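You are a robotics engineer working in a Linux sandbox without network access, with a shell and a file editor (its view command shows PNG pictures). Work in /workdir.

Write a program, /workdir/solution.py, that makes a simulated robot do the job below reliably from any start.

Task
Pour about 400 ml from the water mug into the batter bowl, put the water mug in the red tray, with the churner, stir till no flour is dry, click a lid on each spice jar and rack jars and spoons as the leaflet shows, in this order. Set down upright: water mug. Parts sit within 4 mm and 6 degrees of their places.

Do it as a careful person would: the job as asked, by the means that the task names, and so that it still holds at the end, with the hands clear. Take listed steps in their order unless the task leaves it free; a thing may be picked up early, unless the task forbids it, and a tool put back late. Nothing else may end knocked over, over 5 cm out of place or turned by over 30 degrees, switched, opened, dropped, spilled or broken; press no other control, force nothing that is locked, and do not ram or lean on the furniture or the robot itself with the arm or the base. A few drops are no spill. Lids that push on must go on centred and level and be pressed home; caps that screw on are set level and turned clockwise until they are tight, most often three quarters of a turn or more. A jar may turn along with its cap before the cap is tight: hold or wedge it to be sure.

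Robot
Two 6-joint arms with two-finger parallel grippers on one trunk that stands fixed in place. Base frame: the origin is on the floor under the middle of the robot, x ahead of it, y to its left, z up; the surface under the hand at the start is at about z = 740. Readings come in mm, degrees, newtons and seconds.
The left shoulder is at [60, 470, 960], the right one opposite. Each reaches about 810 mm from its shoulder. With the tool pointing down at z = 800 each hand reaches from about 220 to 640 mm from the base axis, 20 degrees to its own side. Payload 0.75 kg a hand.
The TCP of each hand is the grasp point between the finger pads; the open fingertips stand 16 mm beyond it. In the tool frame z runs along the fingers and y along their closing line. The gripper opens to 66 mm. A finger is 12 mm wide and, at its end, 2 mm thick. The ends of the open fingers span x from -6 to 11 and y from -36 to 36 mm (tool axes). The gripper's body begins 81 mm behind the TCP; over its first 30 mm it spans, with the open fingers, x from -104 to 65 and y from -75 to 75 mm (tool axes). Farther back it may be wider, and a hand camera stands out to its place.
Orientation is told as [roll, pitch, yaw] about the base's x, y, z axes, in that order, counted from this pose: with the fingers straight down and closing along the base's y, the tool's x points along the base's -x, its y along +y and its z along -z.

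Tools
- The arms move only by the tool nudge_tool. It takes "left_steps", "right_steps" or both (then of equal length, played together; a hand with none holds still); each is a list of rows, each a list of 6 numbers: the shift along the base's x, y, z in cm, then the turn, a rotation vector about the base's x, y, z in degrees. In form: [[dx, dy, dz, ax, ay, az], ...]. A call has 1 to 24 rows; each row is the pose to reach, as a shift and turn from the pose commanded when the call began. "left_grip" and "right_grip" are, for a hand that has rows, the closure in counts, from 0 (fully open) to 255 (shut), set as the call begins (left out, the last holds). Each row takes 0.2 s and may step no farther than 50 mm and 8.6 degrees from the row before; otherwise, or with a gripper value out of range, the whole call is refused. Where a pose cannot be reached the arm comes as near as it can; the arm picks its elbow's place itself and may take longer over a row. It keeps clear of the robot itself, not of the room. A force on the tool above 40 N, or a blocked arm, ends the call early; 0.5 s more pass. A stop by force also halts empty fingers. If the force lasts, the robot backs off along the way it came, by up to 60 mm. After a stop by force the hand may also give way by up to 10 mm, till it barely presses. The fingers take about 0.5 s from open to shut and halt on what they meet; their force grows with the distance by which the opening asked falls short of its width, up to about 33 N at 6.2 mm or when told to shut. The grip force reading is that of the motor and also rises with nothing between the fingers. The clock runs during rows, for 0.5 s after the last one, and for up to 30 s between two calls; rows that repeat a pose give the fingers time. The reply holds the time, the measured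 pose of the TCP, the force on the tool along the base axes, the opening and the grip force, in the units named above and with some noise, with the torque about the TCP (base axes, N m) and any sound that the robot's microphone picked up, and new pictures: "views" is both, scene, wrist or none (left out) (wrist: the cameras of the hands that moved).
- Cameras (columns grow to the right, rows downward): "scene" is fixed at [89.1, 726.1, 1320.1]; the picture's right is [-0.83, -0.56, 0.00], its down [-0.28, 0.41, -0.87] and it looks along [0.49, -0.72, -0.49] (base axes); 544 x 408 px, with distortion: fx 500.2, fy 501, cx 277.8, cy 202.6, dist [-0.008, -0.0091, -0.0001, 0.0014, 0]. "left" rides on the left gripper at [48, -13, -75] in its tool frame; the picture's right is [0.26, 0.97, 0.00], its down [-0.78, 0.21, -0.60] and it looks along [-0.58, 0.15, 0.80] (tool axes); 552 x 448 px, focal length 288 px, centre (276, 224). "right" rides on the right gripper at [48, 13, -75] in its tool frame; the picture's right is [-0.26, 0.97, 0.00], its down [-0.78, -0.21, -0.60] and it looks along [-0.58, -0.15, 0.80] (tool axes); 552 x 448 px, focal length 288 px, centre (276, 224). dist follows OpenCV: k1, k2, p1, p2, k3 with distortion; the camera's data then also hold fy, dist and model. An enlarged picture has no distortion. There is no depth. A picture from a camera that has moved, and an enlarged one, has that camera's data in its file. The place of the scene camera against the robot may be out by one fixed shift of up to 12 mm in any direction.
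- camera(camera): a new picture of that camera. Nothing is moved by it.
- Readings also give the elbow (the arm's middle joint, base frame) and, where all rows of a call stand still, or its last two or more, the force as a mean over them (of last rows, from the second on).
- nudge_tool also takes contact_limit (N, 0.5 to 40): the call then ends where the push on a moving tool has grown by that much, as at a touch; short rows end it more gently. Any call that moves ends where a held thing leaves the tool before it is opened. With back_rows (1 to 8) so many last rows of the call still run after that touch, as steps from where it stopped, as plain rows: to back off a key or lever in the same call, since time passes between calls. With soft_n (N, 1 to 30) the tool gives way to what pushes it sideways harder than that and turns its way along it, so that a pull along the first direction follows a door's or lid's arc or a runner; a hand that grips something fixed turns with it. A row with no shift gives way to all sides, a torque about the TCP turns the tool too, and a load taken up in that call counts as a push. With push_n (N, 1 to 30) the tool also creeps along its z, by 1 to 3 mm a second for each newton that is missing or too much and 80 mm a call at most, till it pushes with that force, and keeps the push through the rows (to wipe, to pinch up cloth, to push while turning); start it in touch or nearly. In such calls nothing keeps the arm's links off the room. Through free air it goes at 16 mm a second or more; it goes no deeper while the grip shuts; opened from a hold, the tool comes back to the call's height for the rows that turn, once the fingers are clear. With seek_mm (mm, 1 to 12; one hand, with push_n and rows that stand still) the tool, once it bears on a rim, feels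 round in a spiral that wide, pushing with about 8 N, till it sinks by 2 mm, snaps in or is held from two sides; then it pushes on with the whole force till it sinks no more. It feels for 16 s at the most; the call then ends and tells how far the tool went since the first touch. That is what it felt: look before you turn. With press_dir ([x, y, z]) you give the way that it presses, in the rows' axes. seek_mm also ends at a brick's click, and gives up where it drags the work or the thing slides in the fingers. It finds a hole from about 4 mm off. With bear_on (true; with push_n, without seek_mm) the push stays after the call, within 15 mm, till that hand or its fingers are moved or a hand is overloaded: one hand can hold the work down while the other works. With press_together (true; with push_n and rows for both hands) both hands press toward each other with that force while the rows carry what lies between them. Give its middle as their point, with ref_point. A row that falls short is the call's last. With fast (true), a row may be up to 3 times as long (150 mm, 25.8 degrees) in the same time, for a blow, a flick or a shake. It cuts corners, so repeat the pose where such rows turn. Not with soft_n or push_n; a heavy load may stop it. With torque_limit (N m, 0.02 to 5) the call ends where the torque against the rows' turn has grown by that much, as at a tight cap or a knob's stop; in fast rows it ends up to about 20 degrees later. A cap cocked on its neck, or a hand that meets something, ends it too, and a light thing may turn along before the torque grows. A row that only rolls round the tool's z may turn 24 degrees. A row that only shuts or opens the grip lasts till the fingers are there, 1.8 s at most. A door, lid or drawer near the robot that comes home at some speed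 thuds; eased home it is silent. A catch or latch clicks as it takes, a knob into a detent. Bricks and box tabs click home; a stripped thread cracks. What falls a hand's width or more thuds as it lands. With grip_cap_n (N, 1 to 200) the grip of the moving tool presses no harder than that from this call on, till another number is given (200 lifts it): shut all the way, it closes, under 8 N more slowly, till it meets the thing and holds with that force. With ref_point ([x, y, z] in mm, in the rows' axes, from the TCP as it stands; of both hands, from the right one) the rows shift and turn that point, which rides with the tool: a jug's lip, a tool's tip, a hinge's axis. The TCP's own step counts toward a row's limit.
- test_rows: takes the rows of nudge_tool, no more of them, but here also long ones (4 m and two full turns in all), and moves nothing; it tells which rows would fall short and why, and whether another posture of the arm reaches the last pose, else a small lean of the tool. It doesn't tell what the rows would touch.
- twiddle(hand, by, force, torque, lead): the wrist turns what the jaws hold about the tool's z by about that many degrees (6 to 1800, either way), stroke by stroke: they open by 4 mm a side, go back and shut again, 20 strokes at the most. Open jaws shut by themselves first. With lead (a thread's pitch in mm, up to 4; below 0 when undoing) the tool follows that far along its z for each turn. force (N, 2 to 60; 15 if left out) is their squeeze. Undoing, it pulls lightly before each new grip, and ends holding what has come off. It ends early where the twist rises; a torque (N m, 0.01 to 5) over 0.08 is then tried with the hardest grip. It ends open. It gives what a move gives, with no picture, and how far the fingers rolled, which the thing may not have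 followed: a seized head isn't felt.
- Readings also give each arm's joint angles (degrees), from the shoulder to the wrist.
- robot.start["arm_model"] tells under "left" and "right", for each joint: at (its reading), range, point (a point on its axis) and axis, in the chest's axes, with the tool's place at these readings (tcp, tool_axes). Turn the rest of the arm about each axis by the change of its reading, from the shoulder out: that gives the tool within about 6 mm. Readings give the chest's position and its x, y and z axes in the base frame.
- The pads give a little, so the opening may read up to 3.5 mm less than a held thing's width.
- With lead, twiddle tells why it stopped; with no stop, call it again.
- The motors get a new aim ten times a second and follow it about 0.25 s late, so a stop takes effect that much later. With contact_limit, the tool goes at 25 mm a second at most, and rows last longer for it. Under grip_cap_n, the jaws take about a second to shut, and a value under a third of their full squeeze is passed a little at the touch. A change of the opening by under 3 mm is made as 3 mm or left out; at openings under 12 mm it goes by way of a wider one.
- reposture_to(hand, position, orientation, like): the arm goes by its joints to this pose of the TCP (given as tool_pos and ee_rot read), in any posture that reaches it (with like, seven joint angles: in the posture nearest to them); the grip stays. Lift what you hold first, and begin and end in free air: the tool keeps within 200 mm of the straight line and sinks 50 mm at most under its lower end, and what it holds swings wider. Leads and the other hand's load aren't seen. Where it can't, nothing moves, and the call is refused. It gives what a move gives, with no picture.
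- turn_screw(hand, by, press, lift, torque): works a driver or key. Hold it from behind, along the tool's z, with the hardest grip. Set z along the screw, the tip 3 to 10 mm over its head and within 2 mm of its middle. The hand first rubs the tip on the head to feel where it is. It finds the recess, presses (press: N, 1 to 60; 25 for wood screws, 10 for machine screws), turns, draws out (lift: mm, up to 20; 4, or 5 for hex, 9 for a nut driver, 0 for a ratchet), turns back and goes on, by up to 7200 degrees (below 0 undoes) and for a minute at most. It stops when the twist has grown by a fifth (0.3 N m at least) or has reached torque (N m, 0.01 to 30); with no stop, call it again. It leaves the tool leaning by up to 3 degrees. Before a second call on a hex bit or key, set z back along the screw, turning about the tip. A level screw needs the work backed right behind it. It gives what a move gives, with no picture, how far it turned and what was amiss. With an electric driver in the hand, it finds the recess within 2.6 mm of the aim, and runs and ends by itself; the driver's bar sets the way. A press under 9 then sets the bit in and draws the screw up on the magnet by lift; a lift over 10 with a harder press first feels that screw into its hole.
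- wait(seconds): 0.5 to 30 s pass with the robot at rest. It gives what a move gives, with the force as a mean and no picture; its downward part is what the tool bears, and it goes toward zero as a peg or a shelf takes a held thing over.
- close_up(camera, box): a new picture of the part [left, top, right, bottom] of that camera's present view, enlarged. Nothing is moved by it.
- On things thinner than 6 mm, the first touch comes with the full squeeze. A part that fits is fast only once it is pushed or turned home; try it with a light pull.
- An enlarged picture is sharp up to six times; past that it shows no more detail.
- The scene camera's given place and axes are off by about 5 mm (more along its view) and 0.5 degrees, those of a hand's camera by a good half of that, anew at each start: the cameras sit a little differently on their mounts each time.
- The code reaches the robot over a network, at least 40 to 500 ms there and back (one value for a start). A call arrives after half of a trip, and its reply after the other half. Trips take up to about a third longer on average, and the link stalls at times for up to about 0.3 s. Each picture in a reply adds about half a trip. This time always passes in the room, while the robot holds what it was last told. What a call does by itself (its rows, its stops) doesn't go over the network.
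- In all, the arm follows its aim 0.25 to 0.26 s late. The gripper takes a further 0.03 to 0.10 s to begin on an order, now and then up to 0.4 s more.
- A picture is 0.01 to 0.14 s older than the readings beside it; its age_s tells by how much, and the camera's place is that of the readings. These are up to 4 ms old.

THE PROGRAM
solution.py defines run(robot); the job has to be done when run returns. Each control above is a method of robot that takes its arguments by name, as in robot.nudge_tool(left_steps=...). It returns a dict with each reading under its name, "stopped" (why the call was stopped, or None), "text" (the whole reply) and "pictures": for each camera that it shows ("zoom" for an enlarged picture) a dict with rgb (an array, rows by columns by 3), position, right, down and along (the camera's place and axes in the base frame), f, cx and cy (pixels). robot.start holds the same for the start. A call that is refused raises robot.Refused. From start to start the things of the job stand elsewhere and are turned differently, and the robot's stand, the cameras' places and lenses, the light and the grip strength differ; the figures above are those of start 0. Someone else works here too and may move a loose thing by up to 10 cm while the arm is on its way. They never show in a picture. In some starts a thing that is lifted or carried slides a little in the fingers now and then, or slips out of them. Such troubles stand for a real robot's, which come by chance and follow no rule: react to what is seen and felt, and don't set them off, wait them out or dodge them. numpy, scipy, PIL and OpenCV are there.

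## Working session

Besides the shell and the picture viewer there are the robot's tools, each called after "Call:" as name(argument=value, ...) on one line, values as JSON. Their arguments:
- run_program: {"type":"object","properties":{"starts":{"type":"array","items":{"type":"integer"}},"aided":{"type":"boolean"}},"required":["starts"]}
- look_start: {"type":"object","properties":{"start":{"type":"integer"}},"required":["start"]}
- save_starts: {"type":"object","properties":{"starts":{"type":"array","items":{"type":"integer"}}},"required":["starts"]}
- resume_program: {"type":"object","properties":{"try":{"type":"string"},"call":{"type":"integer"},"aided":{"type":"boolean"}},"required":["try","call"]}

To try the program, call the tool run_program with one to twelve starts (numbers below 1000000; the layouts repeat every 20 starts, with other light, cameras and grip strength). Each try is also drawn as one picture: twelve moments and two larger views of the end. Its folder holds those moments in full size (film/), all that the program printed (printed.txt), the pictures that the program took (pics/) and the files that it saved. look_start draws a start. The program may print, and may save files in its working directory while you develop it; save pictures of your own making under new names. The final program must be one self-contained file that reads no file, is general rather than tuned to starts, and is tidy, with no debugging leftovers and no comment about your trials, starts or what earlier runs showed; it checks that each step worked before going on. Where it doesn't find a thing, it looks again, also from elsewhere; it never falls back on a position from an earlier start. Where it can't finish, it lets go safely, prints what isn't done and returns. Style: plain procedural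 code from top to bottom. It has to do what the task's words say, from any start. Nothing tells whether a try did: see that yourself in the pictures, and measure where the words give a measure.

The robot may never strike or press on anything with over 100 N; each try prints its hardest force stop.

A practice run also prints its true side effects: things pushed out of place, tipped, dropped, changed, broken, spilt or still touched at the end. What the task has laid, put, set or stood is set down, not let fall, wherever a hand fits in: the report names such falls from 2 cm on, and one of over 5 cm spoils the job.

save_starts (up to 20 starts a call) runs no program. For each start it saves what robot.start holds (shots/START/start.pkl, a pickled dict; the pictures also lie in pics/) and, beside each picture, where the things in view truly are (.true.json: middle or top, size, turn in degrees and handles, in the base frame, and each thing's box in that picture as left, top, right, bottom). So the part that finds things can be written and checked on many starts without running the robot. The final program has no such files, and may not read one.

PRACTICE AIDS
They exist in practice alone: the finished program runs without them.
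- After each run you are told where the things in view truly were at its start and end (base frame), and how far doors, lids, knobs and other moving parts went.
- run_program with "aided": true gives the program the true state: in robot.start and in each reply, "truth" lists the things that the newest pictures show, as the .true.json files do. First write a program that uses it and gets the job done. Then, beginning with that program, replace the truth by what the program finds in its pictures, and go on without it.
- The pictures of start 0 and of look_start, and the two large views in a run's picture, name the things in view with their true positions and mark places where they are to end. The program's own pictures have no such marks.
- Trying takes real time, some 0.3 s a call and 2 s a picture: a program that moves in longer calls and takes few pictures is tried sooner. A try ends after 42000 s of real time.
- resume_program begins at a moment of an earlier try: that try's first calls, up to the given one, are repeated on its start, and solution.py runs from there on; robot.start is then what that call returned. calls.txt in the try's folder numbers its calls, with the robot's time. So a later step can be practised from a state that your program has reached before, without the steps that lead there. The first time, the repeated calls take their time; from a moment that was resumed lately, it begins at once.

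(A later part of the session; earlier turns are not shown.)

```bash
cd /workdir; cat parts/c_view.py parts/f_hands.py
```

```text
# ---------------------------------------------------------------- pictures

# Colours as log(R/G), log(B/G) and log(G), each less the table's, then the spread in brightness.
COLOURS = {
    'turmeric': (0.47, -1.13, -0.1, 0.5), 'chilli': (1.1, -0.13, -0.93, 0.5), 'mustard': (0.35, 0.05, -1.1, 0.45),
    'salt': (0.17, 0.15, 0.28, 0.2), 'cumin': (0.37, -0.23, -0.48, 0.35), 'coriander': (0.07, -0.45, -0.27, 0.4),
    'steel': (0.19, 0.11, -0.1, 0.7), 'china': (0.19, 0.16, 0.0, 0.5), 'teak': (0.59, -0.45, -0.75, 0.7),
    'mug': (0.19, 0.10, -0.8, 0.5), 'flour': (0.22, -0.04, 0.22, 0.3), 'wood': (0.54, -0.31, -0.45, 0.6),
    'rim': (0.19, 0.11, -0.3, 1.3), 'red': (1.28, -0.17, -1.1, 0.5), 'table': (0.0, 0.0, -0.1, 0.9),
}
GLINT = (0.19, 0.12, 0.3)
SPICES = ('turmeric', 'chilli', 'mustard', 'salt', 'cumin', 'coriander')
SEARCH_AREA = np.array([[180.0, -740.0], [850.0, 620.0]])
FINGER = np.array([[x, y, z] for z, half, inner, outer in ((16, 6, 0, 2), (-25, 13, 0, 18), (-62, 24, 1, 32))
                   for x in (-half, half) for y in (inner, outer)], float)


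def camera_pose(view, errors=None):
    """Place and axes of a hand camera, its mounting error included."""
    arm = state.arms[view.hand]
    errors = arm.errors if errors is None else errors
    point, axes = tool_pose(view.hand, view.q, errors)
    return point + axes @ (arm.mount[0] + errors[11:14]), axes @ arm.mount[1] @ turn(errors[14:17])


def project(view, points):
    seen = (points - view.place) @ view.axes
    return seen[..., :2] / np.maximum(seen[..., 2:], 1) * view.f + view.centre


def back_project(view, pixels, height):
    rays = np.c_[(pixels - view.centre) / view.f, np.ones(len(pixels))] @ view.axes.T
    return view.place + rays * ((TABLE + height - view.place[2]) / np.minimum(rays[:, 2], -0.05))[:, None]


def sample(image, pixels):
    grid = np.clip(pixels - 0.5, -10, 5000).astype(np.float32).reshape(len(pixels), -1, 2)
    values = cv2.remap(image, grid, None, cv2.INTER_LINEAR, borderMode=cv2.BORDER_CONSTANT)
    return values.reshape(pixels.shape[:-1] + image.shape[2:])


def hide(view, points, margin):
    """Leave the outline of these points out of a view's usable part."""
    hull = cv2.convexHull(np.clip(project(view, points), -5000, 5000).astype(np.int32))
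    cv2.fillConvexPoly(view.free, hull, 0)
    cv2.polylines(view.free, [hull], True, 0, 2 * margin)


def finger_points(gap, side):
    return (FINGER + [0, gap / 2, 0]) * [1, side, 1]


def blank_view(hand, q, lens):
    """A hand camera's view without its picture; `free` marks the pixels that fingers and load leave."""
    arm = state.arms[hand]
    view = Record(hand=hand, q=q, f=lens['f'], centre=np.array([lens['cx'], lens['cy']]), sightings=[])
    view.place, view.axes = camera_pose(view)
    view.free = np.pad(np.ones(np.array(lens['rgb'].shape[:2]) - 6, np.float32), 3)
    point, axes = tool_pose(hand, q)
    for side in (-1, 1):
        hide(view, point + finger_points(arm.gap, side) @ axes.T, 10)
    view.past_fingers = view.free.copy()
    for part in BULK[arm.load.kind] if arm.load else ():
        hide(view, point + to_world(arm.grasp, part_points(*part)) @ axes.T, 8)
    return view


def shows(view, points):
    return (sample(view.free, project(view, points)) > 0.99) & ((points - view.place) @ view.axes[:, 2] > 30)


def make_view(hand, picture):
    arm = state.arms[hand]
    axes = camera_axes(picture) @ arm.mount[1].T
    view = blank_view(hand, nominal_joints(hand, picture['position'] - axes @ arm.mount[0], axes, arm.q), picture)
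    view.rgb = cv2.GaussianBlur(picture['rgb'].astype(np.float32), (0, 0), 0.6)
    logs = np.log(view.rgb + 4)
    view.colour = np.dstack([logs[..., 0] - logs[..., 1], logs[..., 2] - logs[..., 1], logs[..., 1]])
    spots = project(view, table_grid(8))
    seen = sample(view.colour, spots)[sample(view.free, spots) > 0.99]
    green = seen[(seen[:, 0] < -0.07) & (seen[:, 1] < -0.04) & (seen[:, 1] > -0.45) & (seen[:, 2] > 3.9)]
    if len(green) > 40:
        arm.table_colour = np.median(green, axis=0)
    view.colour -= arm.table_colour
    view.colour[view.rgb.min(2) > 225] = GLINT
    return view


def table_grid(step):
    return np.stack(np.meshgrid(*[np.arange(a, b, step) for a, b in SEARCH_AREA.T], [TABLE], indexing='ij'), -1)[:, :, 0]


def likeness(colours, name):
    """How well colours match a named one, from 0 to 1."""
    a, b, brightness, spread = COLOURS[name]
    tolerance = 0.06 + 0.25 * np.hypot(a, b)
    return np.exp(-((colours[..., 0] - a) ** 2 + (colours[..., 1] - b) ** 2) / tolerance ** 2
                  - ((colours[..., 2] - brightness) / spread) ** 2 / 2).astype(np.float32)


# ------------------------------------------------------------- calibration

# Joint offsets, base shift, base tilt, camera shift and camera turn.
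ERROR_SPREAD = np.array([0.7, 0.7, 0.7, 2, 2, 3, 6, 6, 6, 0.3, 0.3, 2, 2, 2, 0.3, 0.3, 0.3])


def camera_slopes(view):
    """How the camera shifts and turns (radians) with each of its arm's errors."""
    def change(errors):
        place, axes = camera_pose(view, errors)
        spin = axes @ view.axes.T
        return np.r_[place, spin[2, 1], spin[0, 2], spin[1, 0]]
    return slopes(change, state.arms[view.hand].errors, 0.01)[1]


def round_blobs(view):
    """The free-standing jar-sized patches of a view: middle pixel, height and colour number."""
    mask = ((view.colour[..., 0] > 0.1) | (view.colour[..., 1] < -0.3)) * view.free
    mask = cv2.morphologyEx(mask.astype(np.uint8), cv2.MORPH_OPEN, np.ones((3, 3)))
    blobs = []
    for contour in cv2.findContours(mask, cv2.RETR_EXTERNAL, cv2.CHAIN_APPROX_NONE)[0]:
        pixels = contour[:, 0] + 0.5
        if cv2.contourArea(contour) < max(120, 0.85 * cv2.contourArea(cv2.convexHull(contour))) \
                or sample(view.free, pixels + 2 * unit(pixels - pixels.mean(0))).min() < 0.5:
            continue
        colour = np.median(sample(view.colour, 0.6 * pixels + 0.4 * pixels.mean(0)), axis=0)
        name = max(SPICES + ('steel',), key=lambda name: likeness(colour, name))
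        pale = name in ('salt', 'steel')
        height = 14.5 if pale else 25.0
        middle, sides, _ = cv2.minAreaRect(back_project(view, pixels, height)[:, :2].astype(np.float32))
        if np.all((middle > SEARCH_AREA[0]) & (middle < SEARCH_AREA[1])) and 38 < min(sides) < 60 \
                and max(sides) < (min(sides) + 6 if pale else 105) and unit(view.place - at(middle, height))[2] > 0.55:
            blobs.append(np.r_[project(view, at(middle, height)), height, 6 if pale else SPICES.index(name)])
    return np.array(blobs).reshape(-1, 4)


def calibrate_roughly(views):
    """Fit both arms' errors so that the blobs of all views fall on each other."""
    found = [(view, blobs) for view, blobs in ((view, round_blobs(view)) for view in views) if len(blobs)]
    if len(found) < 6:
        raise Trouble('too little was seen to calibrate the cameras')
    colour = np.concatenate([blobs[:, 3] for _, blobs in found])
    first, second = np.where(np.triu(colour[:, None] == colour, 1))
    prior = np.tile(ERROR_SPREAD, 2) ** -2
    for width in (45, 35, 28, 22, 17, 13, 10, 8, 6, 5, 4, 4):
        places, shifts = [], []
        for view, blobs in found:
            points = back_project(view, blobs[:, :2], blobs[:, 2])
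            rays, twist = (points - view.place)[:, :, None], camera_slopes(view)
            moves = twist[:3] + np.cross(twist[3:], rays, axisa=0, axisb=1, axisc=1)
            shift = np.zeros((len(points), 2, 34))
            shift[:, :, error_slice(view.hand)] = (moves - rays * moves[:, 2:] / rays[:, 2:])[:, :2]
            places.append(points[:, :2])
            shifts.append(shift)
        places, shifts = np.concatenate(places), np.concatenate(shifts)
        gaps = places[first] - places[second]
        misfit = (length(gaps) / width) ** 2
        weight = np.where(colour[first] < 6, 1 / (1 + misfit) ** 2, np.exp(-misfit)) / (2 * width + 10)
        rows = (shifts[first] - shifts[second]).reshape(-1, 34)
        weighted = rows.T * np.repeat(weight, 2)
        pull = weighted @ gaps.ravel() + prior * all_errors()
        adjust_errors(-np.linalg.solve(weighted @ rows + np.diag(prior), pull), views)


def error_slice(hand):
    return slice(0, 17) if hand == 'left' else slice(17, 34)


def all_errors():
    return np.r_[state.arms['left'].errors, state.arms['right'].errors]


def adjust_errors(step, views):
    for hand, arm in state.arms.items():
        arm.errors = arm.errors + step[error_slice(hand)]
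    for view in views:
        view.place, view.axes = camera_pose(view)


# ---------------------------------------------------------------- handling
# A hold is how the tool takes a thing, in the thing's frame. A site is where a thing stands or is
# to stand; its yaw is None where any will do. A stance is a hand with a hold at a site.

HOVER = 85.0
LIFT = 35.0
RELEASE_PAUSE = 1.5  # rows
ROUND = ('lid', 'jar', 'capped')
EASY_COST, RESTAGE_COST, LEFT_COST = 7.0, 4.0, 3.0
SPOON_GAP = 15.0  # at a smaller opening a spoon has rolled in the fingers
SPOON_ROOT = 14.0  # the x at which its handle begins


def make_hold(pad, axes, depth, opening, gaps, cost, **more):
    """The pads meet at `pad`, `depth` beyond the TCP; `gaps` is the range of the opening when they hold.

    The tool may miss its pose by `leeway`, across and in height. The fingers shut with each
    of `squeezes` in turn, which drives the thing along its x by `creep`.
    """
    return Record(**{'point': np.array(pad) - depth * axes[:, 2], 'axes': axes, 'away': -HOVER * axes[:, 2], 'opening': opening,
                     'gaps': gaps, 'cost': cost, 'leeway': (1.2, 1.5), 'squeezes': (FULL_SQUEEZE,), 'creep': 0, **more})


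def round_holds(kind):
    for tilt in (0, 10, 20, 28, 35, 42, 49, 56):
        lowest = 8 * np.cos(np.radians(tilt)) + 6 * np.sin(np.radians(tilt)) + 2.5
        if kind == 'lid':
            yield make_hold(lowest * UP, tool_axes(0, tilt), 8, 57, (44, 50), tilt / 9, leeway=(2.2, 2.0))
        elif kind == 'jar':
            yield make_hold(38 * UP, tool_axes(0, tilt), 6, 53, (37, 44), tilt / 13, leeway=(1.4, 2.5))
        else:
            yield make_hold((CAPPED_HEIGHT - 7) * UP, tool_axes(0, tilt), 6, 56, (44, 50), tilt / 13, leeway=(1.5, 2.5))


def spoon_holds():
    """At the root of the handle, level and gently, or the spoon rolls. It sits best with its handle toward the camera."""
    for (facing, pad, cost), lean in product(((180, (SPOON_ROOT, 0, 21), 0), (0, (25, 0, 23.5), 6)), (0, 10, 20, 30, 40, -15)):
        yield make_hold(pad, tool_axes(facing, lean), 6, 32, (1.5, 26), cost + (lean / 16) ** 2, squeezes=(7, 14), creep=-1.5)


def churner_holds():
    """Near the end of the shaft. As that is round, the fingers may lean away from a neighbour."""
    for tilt, aside in product((0, -12, 12, 24), (0, 8, -8, 15, -15)):
        yield make_hold((-66, 0, SHAFT_HEIGHT), turn([aside, 0, 0]) @ tool_axes(180, tilt), 4 + abs(aside) / 4.3, 28, (11, 18),
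                        (abs(tilt) + abs(aside)) / 8)


def mug_holds():
    """One finger inside the rim and one outside, opposite the lip that pours and well aside of the handle."""
    for side, tilt, aside in product((1, -1), (14, 20, 26, 31, 36, 42, 50), (*range(-115, -24, 10), *range(25, 116, 10))):
        lip = rot_z(aside + 180)
        yield make_hold(lip @ [-38, 0, MUG_HEIGHT - 6.5], lip @ tool_axes(90 * side, tilt), 0, 30, (1.2, 11), (tilt / 18) ** 2,
                        away=55 * UP, lip=lip, side=side)


HOLDS = {
    **{kind: list(round_holds(kind)) for kind in ROUND},
    'spoon': list(spoon_holds()), 'churner': list(churner_holds()), 'mug': list(mug_holds()),
}


def make_site(origin, yaw=None, support=None):
    return Record(origin=origin, yaw=yaw, support=support, tries=0)


def site_of(thing):
    """Where a thing stands. A spoon that lies a little askew in a slot counts as straight, since the fingers turn it so."""
    if thing.kind == 'spoon' and thing.support:
        skew, root = wrap(yaw_of(thing.support) - 90 - yaw_of(thing)), to_world(thing, (SPOON_ROOT, 0, 0))
        if abs(skew) < 13:
            return make_site(root + rot_z(skew) @ (thing.origin - root), yaw_of(thing) + skew, thing.support)
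    return make_site(thing.origin, None if thing.kind in ROUND else yaw_of(thing), thing.support)


def work_pose(stance):
    spin = rot_z(stance.yaw)
    return stance.site.origin + spin @ stance.hold.point, spin @ stance.hold.axes


def room_for(stance, thing):
    """The clearance on the way in and out of a stance; none if the arm cannot go that way."""
    point, axes = work_pose(stance)
    there = posed(thing, stance.site.origin, rot_z(stance.yaw))
    shifts = [t * there.axes @ stance.hold.away for t in (1, 0.6, 0.3, 0.12, 0)] + [t * LIFT * UP for t in (0.4, 1)]
    path = [joints_for(stance.hand, point + shift, axes) for shift in shifts]
    bends = np.array(path)[:, 4] * np.sign(path[0][4])
    if max(map(strain, path)) == np.inf or bends.min() < 4 or abs(np.diff(path, axis=0)).max() > 50:
        return 0
    body, fingers = arm_points(stance.hand, path, stance.hold.opening)
    if thing.kind in ('mug', 'spoon') and stance.site.origin is not thing.origin:
        fingers = np.r_[fingers, to_world(there, bulk_points(thing)) + 4 * UP]
    if fingers[:, 2].min() < TABLE + 1:
        return 0
    return min(clearance(body, known_things(thing) + [there]), body[:, 2].min() - TABLE - 3,
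               clearance(fingers, known_things(thing, stance.site.support)))


def best_stance(hand, thing, hold, site, bound=np.inf):
    """The easiest way for a hand to bring a hold to a site, if one costs less than the bound."""
    if bound <= 0 or apart(SHOULDER[hand], site.origin) > 800:
        return None
    yaws = [site.yaw]
    if site.yaw is None:
        swerves = np.arange(-135, 136, 15) if hold.axes[2, 2] < -0.999 else np.arange(-64, 65, 8)
        yaws = azimuth_to(hand, site.origin) - forward(hold.axes) + swerves
    stances = [Record(hand=hand, hold=hold, site=site, yaw=yaw) for yaw in yaws]
    for stance in stances:
        stance.cost = strain(joints_for(hand, *work_pose(stance)))
    best = None
    for stance in sorted(stances, key=lambda stance: stance.cost):
        room = room_for(stance, thing) if stance.cost < bound else 0
        stance.cost += max(0, 12 - room) ** 2 / 16
        if room > 1.5 and stance.cost < bound:
            best, bound = stance, stance.cost
    return best


def stances_at(thing, site, holds):
    """All hands and holds that work at a site, the easiest first."""
    stances = [best_stance(hand, thing, hold, site) for hand in SIDE for hold in holds]
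    return sorted(filter(None, stances), key=lambda stance: stance.cost + stance.hold.cost)


def best_move(thing, stances, site):
    """Of these stances, the one whose hold serves best at another site too: cost and both stances."""
    best = (np.inf, None, None)
    for stance in stances:
        cost = stance.cost + stance.hold.cost
        other = cost < best[0] and best_stance(stance.hand, thing, stance.hold, site, best[0] - cost)
        if other:
            best = (cost + other.cost, stance, other)
    return best


def free_sites(thing, hands, reserved=(), count=10):
    """Bare places for a thing that these hands reach with ease, off the reserved points, those near it first."""
    spots = table_grid(25).reshape(-1, 3)
    spots = spots[(spots[:, 0] > STAND_FRONT + 80) & (spots[:, 0] < 640) & (abs(spots[:, 1] + 90) < 520)]
    room = np.min([side_distance(other, spots) - 45 * (other.kind == 'rack') for other in known_things(thing)]
                  + [length((spots - point)[:, :2]) - 40 for point in reserved], axis=0)
    room -= length(bulk_points(thing)[:, :2]).max()
    cost = length(spots - thing.origin) / 150 + np.maximum(0, 45 - room) / 12 + 99 * (room < 14)
    for hand in hands:
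        reach = length((spots - SHOULDER[hand])[:, :2])
        cost += np.maximum(0, reach - 530) / 25 + np.maximum(0, 400 - reach) / 50
    chosen = []
    for number in np.argsort(cost)[:min(np.sum(cost < 99), 12 * count)]:
        if len(chosen) < count and all(apart(spots[number], spot) > 40 for spot in chosen):
            chosen.append(spots[number])
    turns = (180, 135, -135, 90, -90) if thing.kind == 'spoon' else (None,)
    return [make_site(spot, angle and azimuth_to(hands[-1], spot) + angle) for spot in chosen for angle in turns]


def direct_move(thing, hand, goal, bound):
    """The easiest way for a hand to take a thing straight to a goal, if one costs less than the bound: cost and both stances."""
    best = (bound, None, None)
    for hold in HOLDS[thing.kind]:
        put = best_stance(hand, thing, hold, goal, best[0] - hold.cost)
        pick = put and best_stance(hand, thing, hold, site_of(thing), best[0] - hold.cost - put.cost)
        if pick:
            best = (hold.cost + put.cost + pick.cost, pick, put)
    return best


def plan_route(thing, goal, restage_cost):
    """The first move of the easiest route to a goal, which may lead by way of a free site. The right hand comes first."""
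    best = direct_move(thing, 'right', goal, np.inf)
    by_left = direct_move(thing, 'left', goal, best[0] - LEFT_COST)
    best = by_left if by_left[1] else best
    if best[0] > (EASY_COST if apart(thing.origin, goal.origin) > 20 else 3 * EASY_COST):
        puts = stances_at(thing, goal, HOLDS[thing.kind])
        worth_it = puts and puts[0].cost + puts[0].hold.cost + restage_cost < best[0]
        picks = worth_it and stances_at(thing, site_of(thing), HOLDS[thing.kind])
        for site in free_sites(thing, [picks[0].hand, puts[0].hand]) if picks else ():
            cost, pick, put = best_move(thing, picks[:10], site)
            if cost + restage_cost < best[0]:
                cost += restage_cost + best_move(thing, puts[:8], site)[0]
                best = min(best, (cost, pick, put), key=lambda move: move[0])
    return best[1:]


def held_pose(hand):
    point, axes = tool_pose(hand)
    grasp = state.arms[hand].grasp
    return point + axes @ grasp.origin, axes @ grasp.axes


def carry_pose(hand, origin, axes):
    """The tool pose that gives the load this pose."""
    grasp = state.arms[hand].grasp
    return origin - axes @ grasp.axes.T @ grasp.origin, axes @ grasp.axes.T


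def note_grasp(hand, origin, axes):
    """Keep a pose as the load's, in the tool's frame."""
    point, tool = tool_pose(hand)
    state.arms[hand].grasp = Record(origin=(origin - point) @ tool, axes=tool.T @ axes)


def holding(hand):
    arm = state.arms[hand]
    return arm.pick.hold.gaps[0] < arm.gap < arm.pick.hold.gaps[1]


def check_load(hand):
    """Make sure that the load is still there."""
    arm = state.arms[hand]
    finish(hand)
    if not holding(hand) or (arm.load.kind == 'spoon' and arm.gap < SPOON_GAP):
        raise Trouble('the %s has slipped' % arm.load.name)


def measure_load(view, spread):
    """Measure how a lid sits in the fingers, if its top shows."""
    arm = state.arms[view.hand]
    check_load(view.hand)
    if unit(to_local(arm.grasp, arm.mount[0]) - BULK[arm.load.kind][0][5] * UP)[2] > 0.21:
        view.free = view.past_fingers
        fit = sight(view, posed(arm.load, *held_pose(view.hand)), spread, (20, 10, 5, 3), arm.pick.hold.point)
        if fit and fit.match > 0.6:
            note_grasp(view.hand, fit.origin, fit.axes)


def grip(thing, stance):
    """Look at a thing, go to it and shut the fingers on it. From steeply above, a round thing needs only the close look."""
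    hand, hold, arm = stance.hand, stance.hold, state.arms[stance.hand]
    steep = thing.kind in ROUND and hold.axes[2, 2] < -0.93

    def pose(share):
        stance.site = site_of(thing)
        stance.yaw = stance.yaw if thing.kind in ROUND else stance.site.yaw
        point, axes = work_pose(stance)
        return point + share * rot_z(stance.yaw) @ hold.away, axes

    if steep or arm.gap < hold.opening - 5:
        set_gap(hand, hold.opening)
    if not steep:
        inspect(hand, thing, *pose(0))
        set_gap(hand, hold.opening)
    travel(hand, joints_for(hand, *pose(1)))
    slide(hand, *pose(0.45))
    if not steep:
        last_look(hand, thing)
    elif not measure(take_view(hand), thing):
        lose(thing)
    slide(hand, *pose(0), GENTLE)
    point = settle(hand, *pose(0), *hold.leeway)
    if thing.kind not in ROUND:
        stand_still(hand, 2)  # the joints may creep on
        settle(hand, point, pose(0)[1], 1.3, 1.8)
    for squeeze in hold.squeezes:
        set_gap(hand, 0, squeeze)
        stand_still(hand, 1 if thing.kind in ROUND else 5 if squeeze < 8 else 3)
    arm.pick = stance
    if not holding(hand) or (thing.kind == 'spoon' and arm.gap < SPOON_GAP):
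        release(hand, hold.opening)
        slide(hand, *pose(1))
        loosen(thing, 8, 15)
        raise Trouble('the fingers do not hold the %s' % thing.name)
    (point, axes), wanted = tool_pose(hand), work_pose(stance)
    arm.load, thing.status, thing.origin, thing.axes = thing, 'held', stance.site.origin, rot_z(stance.yaw)
    off_centre = (point + 6 * axes[:, 2] - wanted[0] - 6 * wanted[1][:, 2]) @ axes[:, 1]
    pushed = 0 if thing.kind == 'mug' else off_centre * axes[:, 1]
    note_grasp(hand, to_world(thing, (hold.creep, 0, 0)) + pushed, thing.axes)


def pick_up(thing, stance):
    grip(thing, stance)
    point, axes = tool_pose(stance.hand)
    slide(stance.hand, point + LIFT * UP, axes, STEADY if thing.kind in ROUND else GENTLE)


def fetch(thing, goal):
    """Take a thing so that it can go to a goal, setting it down on the way if need be. Gives the stance there."""
    for restage_cost in (RESTAGE_COST, 3 * RESTAGE_COST, np.inf):
        pick, put = plan_route(thing, goal, restage_cost)
        if not pick:
            raise Trouble('no hand can bring the %s to its place' % thing.name)
        pick_up(thing, pick)
        if put.site is goal:
            return put
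        set_down(put)


def hover(stance, origin):
    """Bring the load to a place from above."""
    hand, axes = stance.hand, rot_z(stance.yaw)
    travel(hand, joints_for(hand, *carry_pose(hand, origin + 22 * UP, axes)))
    slide(hand, *carry_pose(hand, origin, axes), GENTLE)
    check_load(hand)


def centre(stance, origin, across, way=UP):
    hand = stance.hand
    settle(hand, *carry_pose(hand, origin, rot_z(stance.yaw)), across, 2.2, state.arms[hand].grasp.origin, way)


def sticking(hand, place):
    """How far a hand that is lowered in free air may stay above its aim."""
    return 2.5 + (apart(place, SHOULDER[hand]) / 380) ** 2


def lower(stance, origin, heights):
    """Step the load down through these heights over a place till something bears it. Gives its height then."""
    hand, since = stance.hand, state.arms[stance.hand].q
    for height in heights:
        step_to(hand, *carry_pose(hand, origin + height * UP, rot_z(stance.yaw)), True, since)
        reached = held_pose(hand)[0][2] - origin[2]
        if reached > height + sticking(hand, origin):
            break
    return reached


def shoulder_way(hand, place):
    """How a place moves for each mm that the shoulder alone raises it."""
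    return UP + (SHOULDER[hand][2] - place[2]) / apart(place, SHOULDER[hand]) * direction(azimuth_to(hand, place))


def probe(stance, mouth):
    """Try if the load passes a mouth. Only the shoulder moves, so the load does not skid if it lands on the edge."""
    hand, arm = stance.hand, state.arms[stance.hand]
    shoulder = np.eye(6)[1]
    rest = arm.q - sag(hand, arm.q) + np.where(shoulder, arm.lag[1], arm.lag.mean(0))
    level = mouth[2] - 4
    drop = held_pose(hand)[0][2] - level
    for beyond in np.arange(2, sticking(hand, mouth) + 1.5, 2.5):
        goal = rest + shoulder * np.degrees((drop + beyond) / apart(mouth, SHOULDER[hand]))
        command(hand, [(arm.aim_q + goal) / 2, goal, goal])
        if held_pose(hand)[0][2] < level:
            return True
    return False


def entries(stance, mouth, across):
    """Feel round with the load at a mouth. Yields each place at which it passes."""
    way = shoulder_way(stance.hand, mouth)
    hover(stance, mouth - UP + 7.5 * way)
    for radius, angle in ((0, 0), (2, 180), (2, 0), (2, 240), (2, 120), (2, 300), (2, 60), (3.8, 180), (3.8, 0)):
        aim = mouth + radius * direction(stance.yaw + angle)
        centre(stance, aim - UP + 7.5 * way, across, way)
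        if probe(stance, aim):
            yield aim


def release(hand, gap):
    set_gap(hand, gap)
    pause(hand, RELEASE_PAUSE)


def let_go(stance):
    """Open the fingers and back away. The load stays at the height of the stance's site."""
    hand, arm = stance.hand, state.arms[stance.hand]
    thing, (origin, axes) = arm.load, held_pose(hand)
    thing.origin, thing.axes = at(origin, stance.site.origin[2] - TABLE), rot_z(heading(axes[:, 0]))
    thing.support, thing.status, arm.load = stance.site.support, 'known', None
    loosen(thing, 3, 5)
    if thing.kind in ('mug', 'spoon'):
        set_gap(hand, arm.gap + 6)
        stand_still(hand, 4 if thing.kind == 'mug' else 1)
    release(hand, stance.hold.opening)
    point, axes = tool_pose(hand)
    slide(hand, point + (0.5 if thing.kind in ROUND else 0.8) * rot_z(stance.yaw) @ stance.hold.away, axes)


def set_down(stance):
    """Stand the load on the table, the tray or the floor of a slot."""
    origin = aim = stance.site.origin
    in_slot = stance.site.support is the('rack')
    hover(stance, origin + 13 * UP)
    for _ in range(3):
        centre(stance, aim + 13 * UP, 1.0 if stance.site.support else 3.0)
        height = lower(stance, aim, (7, 3, -0.5))
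        miss = (held_pose(stance.hand)[0] - origin) * [1, 1, 0]
        if height < 6 and length(miss) < (1.8 if in_slot else 4 if stance.site.support else 8):
            break
        aim = aim - 0.6 * miss
    if height > 14:
        raise Trouble('the %s does not come down' % state.arms[stance.hand].load.name)
    let_go(stance)


def put_aside(hand):
    """Set the load down where it was taken. If that place is not free, or has failed twice, take the free sites in turn."""
    arm = state.arms[hand]
    thing, source = arm.load, arm.pick.site
    source.tries += 1
    taken = source.support or clearance(source.origin + bulk_points(thing) @ rot_z(arm.pick.yaw).T, known_things()) < -4
    sites = free_sites(thing, [hand])[source.tries // 3:] if taken or source.tries > 2 else ()
    set_down(next(filter(None, (best_stance(hand, thing, arm.pick.hold, site) for site in sites)), arm.pick))
```

```bash
cd /workdir; cat parts/d_things.py
```

```text
# ------------------------------------------------------------------ things
# A thing's frame has its origin under its middle. Its x runs along a handle or
# a shaft; the rack's x runs toward the spoon slots and its y toward the back.
# The leaflet's origin is at the middle of its front edge, with x toward the back.

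LID_RADIUS, LID_HEIGHT = 23.95, 14.5
JAR_RADIUS, JAR_HEIGHT = 21.0, 58.0
SPICE_RADIUS, SPICE_HEIGHT = 19.0, 42.7
CAPPED_HEIGHT = 61.0
MUG_RIM, MUG_HEIGHT = 42.3, 129.0
MUG_HANDLE = np.array([(50.0, 113), (56, 113), (62, 112), (69, 108), (73, 99), (73, 85), (73, 72), (73, 59)])  # x and height
BOWL_RIM, BOWL_HEIGHT = 92.0, 81.0
RACK_TOP, RACK_FLOOR = 28.0, 14.0
TRAY_FLOOR = 5.0
SHAFT_HEIGHT = 15.5
LEAFLET_HALF, LEAFLET_HEIGHT, LEAFLET_LEAN = 215.0, 275.0, 0.42
HOLES = {name: np.array([-119.0 + 64 * (n % 3), 40.0 - 68 * (n // 3)]) for n, name in enumerate(SPICES)}
LABEL = np.array([26.4, 6.1, 0])
SLOTS = (np.array([74.5, 0.0]), np.array([128.0, 0.0]))
CHURNER_ENDS = {-1: ((-114, 9), (-104, 15.5)), 1: ((114, 13), (111, 15.5))}  # rings: x and radius
SPOON_RIM = np.array([[-59, 0, 13.5], [-56, 11, 14.3], [-46.5, 19, 14.3], [-35, 22.5, 14.3], [-24, 23, 14.2], [-12, 20, 15.5],
                      [-2, 14, 18], [10, 10.7, 22.5], [25, 8.8, 26.7], [40, 7.7, 30], [54, 6.7, 33.3], [60, 0, 34]])

# Patches that make up the look of each kind from above: weight, colour (None: the thing's own),
# height, a core box (x from, x to, half width) and the range of distances from that box.
PATCHES = {
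    'leaflet': [(1, 'china', 2, 2, 16, LEAFLET_HALF, 0, 1), (-1, 'china', 2, -14, -3, LEAFLET_HALF, 0, 1)],
    'rack': [(1, 'teak', 25, -155, 155, 68, 0, 1), (-1, 'teak', 25, -159, 159, 72, 6, 18)],
    'tray': [(1, 'red', 3, -30, 30, 30, 0, 20), (-1, 'red', 3, -30, 30, 30, 28, 38)],
    'bowl': [(0.6, 'flour', 14, 0, 0, 0, 0, 42), (-0.3, 'flour', 14, 0, 0, 0, 60, 75),
             (-0.8, 'table', 80, 0, 0, 0, 87, 92), (0.8, 'table', 80, 0, 0, 0, 95, 100)],
    'mug': [(1, 'mug', 128, 0, 0, 0, 0, 37), (-1, 'mug', 128, 0, 0, 0, 46, 54)],
    'churner': [(0.8, 'wood', 15, -80, 80, 0, 0, 6), (-0.8, 'wood', 15, -100, 100, 0, 20, 26)]
    + [patch for x in (-99, 99) for patch in ((-0.3, 'table', 15, x, x, 0, 0, 14), (0.3, 'table', 15, x, x, 0, 19, 24))],
    'jar': [(1, None, 34, 0, 0, 0, 0, 17), (-1, None, 34, 0, 0, 0, 33, 41)],
    'spoon': [(0.5, 'china', 12, -30, -25, 0, 0, 19), (0.5, 'china', 26, 12, 50, 0, 0, 5),
              (-0.5, 'china', 12, -34, -25, 0, 27, 33), (-0.5, 'china', 26, 20, 52, 0, 13, 19)],
}
for kind, top in (('lid', LID_HEIGHT), ('capped', CAPPED_HEIGHT)):
    PATCHES[kind] = [(1, 'steel', top, 0, 0, 0, 0, 21), (-1, 'steel', top, 0, 0, 0, 27, 33),
                     (-0.2, 'table', top, 0, 0, 0, 0, 21), (0.2, 'table', top, 0, 0, 0, 27, 33)]
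SEARCH_TURNS = {'leaflet': np.arange(-24, 25, 1.5), 'rack': np.arange(-120, -59, 2), 'tray': np.arange(0, 90, 6),
                'churner': np.arange(0, 180, 2), 'spoon': np.arange(0, 360, 5)}
# Room that each kind takes up: core box (x from, x to, y from, y to), margin round it, height.
BULK = {
    'rack': [(-159, 47, -72, 72, 0, RACK_TOP), (47, 159, -72, 72, 0, 20)],
    'tray': [(-44, 44, -44, 44, 14, 10)], 'bowl': [(0, 0, 0, 0, BOWL_RIM, BOWL_HEIGHT)],
    'mug': [(0, 0, 0, 0, MUG_RIM, MUG_HEIGHT), (0, 76, 0, 0, 6, 121)],
    'churner': [(-105, 105, 0, 0, 9, 25), (-99, -99, 0, 0, 16, 31), (92, 99, 0, 0, 16, 31)],
    'jar': [(0, 0, 0, 0, JAR_RADIUS, JAR_HEIGHT)], 'capped': [(0, 0, 0, 0, LID_RADIUS, CAPPED_HEIGHT)],
    'lid': [(0, 0, 0, 0, LID_RADIUS, LID_HEIGHT)],
    'spoon': [(-36, -24, 0, 0, 23, 18), (0, 52, 0, 0, 8, 36)],
}
EDGE_NOISE = {'lid': 0.3, 'capped': 0.4, 'rack': 0.4, 'mug': 0.6, 'jar': 0.7, 'spoon': 0.9, 'tray': 1.2, 'churner': 1.2}
# Blur moves all edges of a thing out or in together, so that part of a misfit counts little.
BLUR_SHARE = 0.8
CELL = 2.5


def to_world(thing, points):
    return thing.origin + np.asarray(points, float) @ thing.axes.T


def to_local(thing, points):
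    return (points - thing.origin) @ thing.axes


def yaw_of(thing):
    return heading(thing.axes[:, 0])


def things_of(kind):
    return [thing for thing in state.things if thing.kind == kind]


def the(name):
    return next(thing for thing in state.things if thing.name == name)


def known_things(*but):
    return [thing for thing in state.things if thing.status == 'known' and not any(thing is other for other in but)]


def posed(thing, origin, axes):
    """A stand-in for a thing in another pose."""
    return Record(**{**vars(thing), 'origin': origin, 'axes': axes})


def part_points(x0, x1, y0, y1, margin, top):
    around = np.array([direction(angle) for angle in range(0, 360, 45)])
    return np.concatenate([np.array([x, y, z]) + margin * around for x in np.linspace(x0, x1, 1 + int((x1 - x0) / 30 + 0.9))
                           for y in np.linspace(y0, y1, 1 + int((y1 - y0) / 30 + 0.9)) for z in (0, top)])


def bulk_points(thing):
    """Points on the foot and the top of a thing, in its frame."""
    return np.concatenate([part_points(*part) for part in BULK[thing.kind]])


def box_distance(x, y, x0, x1, y0, y1):
    return np.hypot(x - np.clip(x, x0, x1), y - np.clip(y, y0, y1))


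def side_distance(thing, points):
    """Distance of points from a thing as seen from above."""
    local = to_local(thing, points)
    return np.min([box_distance(local[..., 0], local[..., 1], *part[:4]) - part[4] for part in BULK[thing.kind]], 0)


def plan_view(views, colour, height):
    """How much each table cell looks like a colour at this height, over all views."""
    grid = table_grid(CELL) + height * UP
    total, seen = np.zeros(grid.shape[:2]), np.zeros(grid.shape[:2])
    for view in views:
        pixels, rays = project(view, grid), view.place - grid
        weight = sample(view.free, pixels) * np.clip(2.5 * unit(rays)[..., 2] - 1, 0, 1)
        total += weight * sample(likeness(view.colour, colour), pixels)
        seen += weight
    return total / (seen + 0.1)


def search(thing, views, ruled_out):
    """The best match for a thing on the table, outside the known ones: score, place and yaw."""
    grid = table_grid(CELL)
    room = np.ones(grid.shape[:2], bool)
    for place in ruled_out:
        room &= length(grid - at(place, 0)) > 30
    if state.leaflet:
        local = to_local(state.leaflet, grid)
        room &= (local[..., 0] < -10) | (abs(local[..., 1]) > LEAFLET_HALF + 10)
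    for other in known_things():
        if other is not thing.support and other.support is not thing:
            room &= side_distance(other, grid) > 8
    patches = PATCHES[thing.kind]
    maps = {key: plan_view(views, key[0] or thing.name, key[1]) for key in {patch[1:3] for patch in patches}}
    reach = max(max(-patch[3], patch[4]) + patch[5] + patch[7] for patch in patches)
    x, y = np.mgrid[-reach // CELL:1 - -reach // CELL, -reach // CELL:1 - -reach // CELL] * CELL
    best = (-9, None, 0)
    for yaw in SEARCH_TURNS.get(thing.kind, [0]):
        u, v, _ = np.tensordot(rot_z(-yaw), [x, y, 0 * x], 1)
        kernels = dict.fromkeys(maps, 0)
        for weight, colour, height, x0, x1, half, inner, outer in patches:
            gap = box_distance(u, v, x0, x1, -half, half)
            patch = (gap >= inner) & (gap <= outer)
            kernels[colour, height] = kernels[colour, height] + weight * patch / patch.sum()
        score = room * sum(cv2.filter2D(maps[key], -1, kernels[key], borderType=cv2.BORDER_CONSTANT) for key in maps)
        cell = np.unravel_index(score.argmax(), score.shape)
        if score[cell] > best[0]:
            best = (score[cell], grid[cell], yaw)
    return best


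# ---------------------------------------------------------------- outlines
# An outline is a list of pieces: colour inside, points, their tangents and outward directions.

def arc(colour, radius, height, angles, centre=(0, 0)):
    out = np.array([direction(angle) for angle in angles])
    return colour, np.r_[centre, height] + radius * out, np.cross(UP, out), out


def line(colour, start, end, out, count):
    start, end = np.array(start, float), np.array(end, float)
    points = np.linspace(start, end, count + 2)[1:-1]
    return colour, points, np.tile(unit(end - start), (count, 1)), np.tile(np.array(out, float), (count, 1))


def rod(colour, start, end, radius, eye, count):
    """Both sides of a round bar as seen from the eye."""
    start, end = np.array(start, float), np.array(end, float)
    along = unit(end - start)
    toward = eye - start - along * ((eye - start) @ along)
    sine = min(radius / length(toward), 0.9)
    outs = [sine * unit(toward) + s * np.sqrt(1 - sine ** 2) * np.cross(along, unit(toward)) for s in (1, -1)]
    return [line(colour, start + radius * out, end + radius * out, out, count) for out in outs]


def round_end(colour, rings, end, eye):
    """The tip of a turned shaft that lies along x, as seen from the eye."""
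    points = np.array([(x, radius * np.cos(a), SHAFT_HEIGHT + radius * np.sin(a))
                       for x, radius in rings for a in np.radians(np.arange(0, 360, 5))])
    ray = unit(points.mean(0) - eye)
    aside = unit(np.cross(ray, (end, 0, 0)))
    outs = np.array([np.cos(a) * np.cross(aside, ray) + np.sin(a) * aside for a in np.radians(np.linspace(-45, 45, 7))])
    return colour, points[(points @ outs.T).argmax(0)], np.cross(ray, outs), outs


def outline(thing, eye):
    """The edges of a thing that show from the eye, all in the thing's frame."""
    around = np.arange(0, 360, 12)
    if thing.kind == 'lid':
        return [arc('steel', LID_RADIUS, LID_HEIGHT, around)]
    if thing.kind == 'bowl':
        return [arc(None, BOWL_RIM, BOWL_HEIGHT, around)]
    if thing.kind == 'capped':
        return [arc('steel', LID_RADIUS, CAPPED_HEIGHT, around)]
    if thing.kind == 'jar':
        if np.hypot(eye[0], eye[1]) < 0.3 * (eye[2] - SPICE_HEIGHT):
            return [arc(thing.name, SPICE_RADIUS, SPICE_HEIGHT, around)]
        return [arc(thing.name, SPICE_RADIUS, SPICE_HEIGHT, heading(eye) + np.linspace(105, 255, 16))] \
            + rod(thing.name, (0, 0, 24), (0, 0, 38), JAR_RADIUS, eye, 4)
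    if thing.kind == 'mug':
        return [arc('rim', MUG_RIM, MUG_HEIGHT, np.arange(20, 341, 8))] + rod(None, (48, 0, 113), (68, 0, 112), 5.5, eye, 4)
    if thing.kind == 'tray':
        return [line('red', rot_z(a) @ (58, -40, 9), rot_z(a) @ (58, 40, 9), direction(a), 7) for a in range(0, 360, 90)]
    if thing.kind == 'churner':
        return rod('wood', (-84, 0, SHAFT_HEIGHT), (76, 0, SHAFT_HEIGHT), 7.5, eye, 12) \
            + [round_end('wood', rings, end, eye) for end, rings in CHURNER_ENDS.items()]
    if thing.kind == 'spoon':
        corners = np.r_[SPOON_RIM, SPOON_RIM[-2::-1] * [1, -1, 1]]
        return [line('china', a, b, unit(np.cross(UP, b - a)), 2) for a, b in zip(corners, corners[1:])]
    pieces = [line('teak', (-159, 72, RACK_TOP), (47, 72, RACK_TOP), (0, 1, 0), 14)]
    if eye[0] > -159:
        pieces.append(line('teak', (-158.5, -72, RACK_TOP), (-158.5, 72, RACK_TOP), (-1, 0, 0), 10))
    for x, y in HOLES.values():
        a, b, c, d = np.array([x, y - 33, RACK_TOP]) + np.array([[-1, -1, 0], [1, -1, 0], [1, 1, 0], [-1, 1, 0]]) * LABEL
        pieces += [line('pale', a, b, (0, -1, 0), 5), line('pale', b, c, (1, 0, 0), 3),
                   line('pale', c, d, (0, 1, 0), 5), line('pale', d, a, (-1, 0, 0), 3)]
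    return pieces


def trace(view, colour, points, tangents, outs, reach):
    """Look for an edge across each point of an outline: its pixel, the normal, and whether it was found."""
    pixels = project(view, points)
    normals = unit(project(view, points + 0.2 * tangents) - pixels)[:, ::-1] * [1, -1]
    normals *= np.sign(((project(view, points + 0.2 * outs) - pixels) * normals).sum(1))[:, None]
    steps = np.arange(-reach - 3, reach + 3.01, 0.5)
    across = pixels[:, None] + steps[:, None] * normals[:, None]
    rgb = sample(view.rgb, across)
    contrast = np.pad(length(rgb[:, 2:] - rgb[:, :-2]), ((0, 0), (1, 1)))
    if colour:
        colours = sample(view.colour, across)
        inside = colours[..., 2] / 1.6 if colour == 'pale' else likeness(colours, colour)
        drop = inside[:, 2:-10] - inside[:, 10:-2]
    else:
        drop = contrast[:, 6:-6] / 25
    index = np.arange(len(points))
    peak = (drop * (1 - 0.4 * (steps[6:-6] / reach) ** 2)).argmax(1)
    found = drop[index, peak] > 0.2
    window = peak[:, None] + np.arange(3, 10)
    peak = window[index, contrast[index[:, None], window].argmax(1)]
    before, top, after = (contrast[index, peak + k] for k in (-1, 0, 1))
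    offset = steps[peak] + 0.5 * np.clip(0.5 * (before - after) / np.minimum(before - 2 * top + after, -1e-6), -1, 1)
    edges = pixels + offset[:, None] * normals
    return edges, normals, found & (sample(view.free, edges) > 0.99)


def edge_misfit(view, points, edges, normals):
    """Pixels from projected points to their edges, and how that changes as each point moves."""
    seen = (points - view.place) @ view.axes
    slope = np.c_[normals, -(normals * seen[:, :2]).sum(1) / seen[:, 2]] * view.f / seen[:, 2:]
    return ((project(view, points) - edges) * normals).sum(1), slope @ view.axes.T


def shows_past(view, vessel, points):
    """Which points a jar or the mug leaves in sight."""
    radius, top = BULK[vessel.kind][0][4:]
    rays = view.place - points
    nearest = ((vessel.origin - points) * rays)[..., :2].sum(-1) / np.maximum((rays[..., :2] ** 2).sum(-1), 1)
    over_top = (vessel.origin[2] + top - points[..., 2]) / np.maximum(rays[..., 2], 1)
    passing = points + np.clip(nearest, 0, np.maximum(over_top, 0))[..., None] * rays - vessel.origin
    return (over_top <= 0) | (length(passing[..., :2]) > radius + 2)


def in_sight(view, thing, points):
    """Which points of a thing show in a view, with no jar or mug in front of them."""
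    shown = shows(view, points)
    for other in known_things():
        if other.kind in ('jar', 'capped', 'mug') and other.number != thing.number:
            shown &= shows_past(view, other, points)
    return shown


def sight(view, thing, spread, reaches=(8, 4, 2.5), pivot=np.zeros(3)):
    """Fit a thing's outline to one view. It may shift (mm) along its axes and turn about a pivot by about `spread`."""
    fit = Record(origin=thing.origin, axes=thing.axes, thing=thing)
    change = np.zeros(6)
    prior = np.maximum(np.array(spread, float), 1e-3) ** -2
    for reach in reaches:
        pieces = outline(thing, to_local(fit, view.place))
        local = np.concatenate([piece[1] for piece in pieces])
        shown = in_sight(view, thing, to_world(fit, local))
        if shown.sum() < 10:
            return None
        traced = [trace(view, colour, to_world(fit, p), t @ fit.axes.T, o @ fit.axes.T, reach if colour else min(reach, 3))
                  for colour, p, t, o in pieces]
        edges, normals, found = (np.concatenate(part) for part in zip(*traced))
        found &= shown
        for _ in range(3):
            misfit, slope = edge_misfit(view, to_world(fit, local), edges, normals)
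            slope = slope @ fit.axes
            rows = np.c_[slope, np.radians(np.cross(local - pivot, slope))]
            weighted = rows.T * found / (1 + (3 * misfit / reach) ** 2)
            change = change - np.linalg.solve(weighted @ rows + np.diag(prior), weighted @ misfit + prior * change)
            fit.axes = thing.axes @ turn(change[3:])
            fit.origin = to_world(thing, pivot + change[:3]) - fit.axes @ pivot
    good = found & (abs(misfit) < 0.6 + 2 * EDGE_NOISE[thing.kind])
    fit.local, fit.edges, fit.normals = local[good], edges[good], normals[good]
    fit.shown, fit.match = shown.mean(), good.sum() / shown.sum()
    return fit


def convincing(fit):
    """The rack's labels repeat, so it has to match closely, but little of it need show."""
    match, share = {'rack': (0.85, 0.15), 'tray': (0.6, 0.3)}.get(fit and fit.thing.kind, (0.6, 0.45))
    return fit is not None and fit.match > match and fit.shown * fit.match > share


def loosen(thing, shift, yaw):
    """Forget where a thing is to within this much."""
    index = 34 + 3 * thing.number + np.arange(3)
    state.spread[index, index] += np.array([shift, shift, yaw]) ** 2


def absorb(views):
    """Refine the arms' errors and the things' places by the sightings in these views."""
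    prior = np.linalg.inv(state.spread)
    moved = np.zeros(len(prior))
    jitter = np.diag(np.array([0.4] * 3 + [np.radians(0.08)] * 3) ** -2)
    for width in (8, 4, 2, 1.2):
        information, pull = prior.copy(), prior @ moved
        for view in views:
            rows, misfits, weights = [], [], []
            for fit in view.sightings:
                points = to_world(fit.thing, fit.local)
                misfit, slope = edge_misfit(view, points, fit.edges, fit.normals)
                row = np.zeros((len(points), 6 + len(prior)))
                row[:, :6] = -np.c_[slope, np.cross(points - view.place, slope)]
                row[:, 40 + 3 * fit.thing.number:][:, :3] = \
                    np.c_[slope[:, :2], np.radians(np.cross(points - fit.thing.origin, slope)[:, 2])]
                noise = EDGE_NOISE[fit.thing.kind]
                misfit -= BLUR_SHARE * misfit.mean()
                rows.append(row - BLUR_SHARE * row.mean(0))
                misfits.append(misfit)
                weights.append(0.3 / noise ** 2 / (1 + (misfit / (width * 2 * noise)) ** 2))
            if not rows:
                continue
            rows = np.concatenate(rows)
            rows[:, 6:][:, error_slice(view.hand)] = rows[:, :6] @ camera_slopes(view)
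            weighted = rows.T * np.concatenate(weights)
            square, push = weighted @ rows, weighted @ np.concatenate(misfits)
            share = square[6:, :6] @ np.linalg.inv(square[:6, :6] + jitter)
            information += square[6:, 6:] - share @ square[:6, 6:]
            pull += push[6:] - share @ push[:6]
        step = -np.linalg.solve(information, pull)
        moved += step
        adjust_errors(step, views)
        for thing, (x, y, yaw) in zip(state.things, step[34:].reshape(-1, 3)):
            thing.origin, thing.axes = thing.origin + [x, y, 0], rot_z(yaw) @ thing.axes
    state.spread = np.linalg.inv(information)


def list_things():
    """Each thing is 'lost' till its place is 'known'; it may then be 'held', and a lid on its jar is 'used'."""
    names = [(kind, kind) for kind in ('rack', 'tray', 'bowl', 'mug', 'churner')] + [('jar', name) for name in SPICES] \
        + [('spoon', 'spoon %d' % n) for n in (1, 2)] + [('lid', 'lid %d' % n) for n in range(1, 7)]
    state.things = [Record(number=number, kind=kind, name=name, origin=at((0, 0), 0), axes=np.eye(3),
                           status='lost', support=None, home=None, snapped=False) for number, (kind, name) in enumerate(names)]


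def sightings_of(thing, views, shift):
    fits = [sight(view, thing, (shift, shift, shift / 2, 0, 0, shift / 2)) for view in views
            if thing.kind != 'bowl' and unit(view.place - thing.origin)[2] > 0.5]
    return [fit for fit in fits if convincing(fit)]


def match_rim(views, origin, reach, step):
    """Search near a place for the faint rim of the glass bowl: how clearly it shows, and where the bowl stands."""
    shifts = np.arange(-reach, reach + 0.1, step)
    places = origin + np.stack(np.meshgrid(shifts, shifts, [0]), -1).reshape(-1, 1, 3)
    outs = np.array([direction(angle) for angle in range(0, 360, 3)])
    total, count = 0, 20
    for view in views:
        rings = [places + (BOWL_RIM + out) * outs + (BOWL_HEIGHT - 2) * UP for out in (-0.7, 1.3, 3, 5)]
        rim, edge, near, far = (sample(view.rgb, project(view, ring)) for ring in rings)
        shown = shows(view, rings[1])
        total = total + ((np.minimum(length(rim - edge), 14) - np.minimum(length(near - far), 14)) * shown).sum(1)
        count = count + shown.sum(1)
    return (total / count).max(), places[(total / count).argmax(), 0]


def head_first(churner, views):
    """The churner's axes with x toward its head, the end that is fluted."""
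    roughness = {}
    for end in (1, -1):
        patch = to_world(churner, [[(end * x, y, 26) for y in np.linspace(-9, 9, 19)] for x in (96, 100, 104)])
        looks = [sample(view.colour, project(view, patch))[..., 2].mean(0) for view in views
                 if shows(view, patch).all() and unit(view.place - patch[1, 9])[2] > 0.7]
        roughness[end] = np.mean([abs(np.diff(look[::2], 2)).mean() for look in looks] or [np.nan])
    return churner.axes @ rot_z(180 if roughness[-1] > roughness[1] else 0)


def handle_first(mug, views):
    """The mug's axes with x toward its handle: a bar that differs from what lies on both its sides."""
    yaws = np.arange(0, 360, 3)
    points = mug.origin + MUG_HANDLE[:, :1] * np.array([direction(yaw) for yaw in yaws])[:, None] + MUG_HANDLE[:, 1:] * UP
    total, count = np.zeros(len(yaws)), 12
    for view in views:
        if unit(view.place - mug.origin)[2] > 0.5:
            aside = 10 * unit(np.cross(np.gradient(points, axis=1), points - view.place))
            bar, left, right = (sample(view.colour, project(view, points + k * aside)) * [3, 3, 1] for k in (0, 1, -1))
            to_left, to_right, between = np.minimum(length(np.array([bar - left, bar - right, left - right])), 0.6)
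            shown = shows(view, points + aside) & shows(view, points - aside) & shows_past(view, mug, points)
            total, count = total + ((np.minimum(to_left, to_right) - between / 2) * shown).sum(1), count + shown.sum(1)
    return rot_z(yaws[(total / count).argmax()])


def guesses(thing, views):
    """Places and axes that a lost thing may have. Jars hide much of a rack that is in use."""
    ruled_out, in_use = [], thing.kind == 'rack' and thing.home
    if in_use:
        yield thing.origin, thing.axes
    for _ in range(3):
        score, place, yaw = search(thing, views, ruled_out)
        if score < (0.1 if in_use else 0.22):
            return
        ruled_out.append(place)
        yield place, rot_z(yaw)


def place_things(views):
    """Search the views for all lost things. Gives those that were found."""
    lost = [thing for thing in state.things if thing.status == 'lost']
    for thing in lost:
        if thing.kind == 'spoon' and thing.home:
            thing.support = the('rack')
        if thing.kind == 'bowl' and thing.home:
            clarity, place = match_rim([view for view in views if unit(view.place - thing.origin)[2] > 0.7][:3]
                                       or views[:1], thing.origin, 110, 2)
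            if clarity > 1.8:
                thing.origin, thing.status = place, 'known'
                continue
        for place, axes in guesses(thing, views):
            trial = posed(thing, place, axes)
            if thing.support and side_distance(thing.support, place) < 0:
                trial.origin = at(place, RACK_FLOOR if thing.support.kind == 'rack' else TRAY_FLOOR)
            else:
                trial.support = None
            if thing.kind == 'mug':
                trial.axes = handle_first(trial, views)
            if thing.kind == 'bowl' or sightings_of(trial, views, 8):
                thing.origin, thing.support, thing.status = trial.origin, trial.support, 'known'
                thing.axes = head_first(trial, views) if thing.kind == 'churner' else trial.axes
                break
    return [thing for thing in lost if thing.status == 'known']


def find_leaflet(views):
    state.leaflet = None
    score, place, yaw = search(Record(kind='leaflet', support=None), views, [])
    if score > 0.3:
        state.leaflet = Record(origin=place, axes=rot_z(yaw))


def calibrate(views):
    """Find all things in the survey and fit the arms' errors and the places to it."""
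    calibrate_roughly(views)
    for _ in range(2):
        list_things()
        find_leaflet(views)
        place_things(views)
        for shift in (8, 2):
            state.spread = np.diag(np.r_[np.tile(ERROR_SPREAD, 2), np.full(3 * len(state.things), 20)] ** 2)
            for view in views:
                view.sightings = [fit for thing in known_things() for fit in sightings_of(thing, [view], shift)]
            absorb(views)
```

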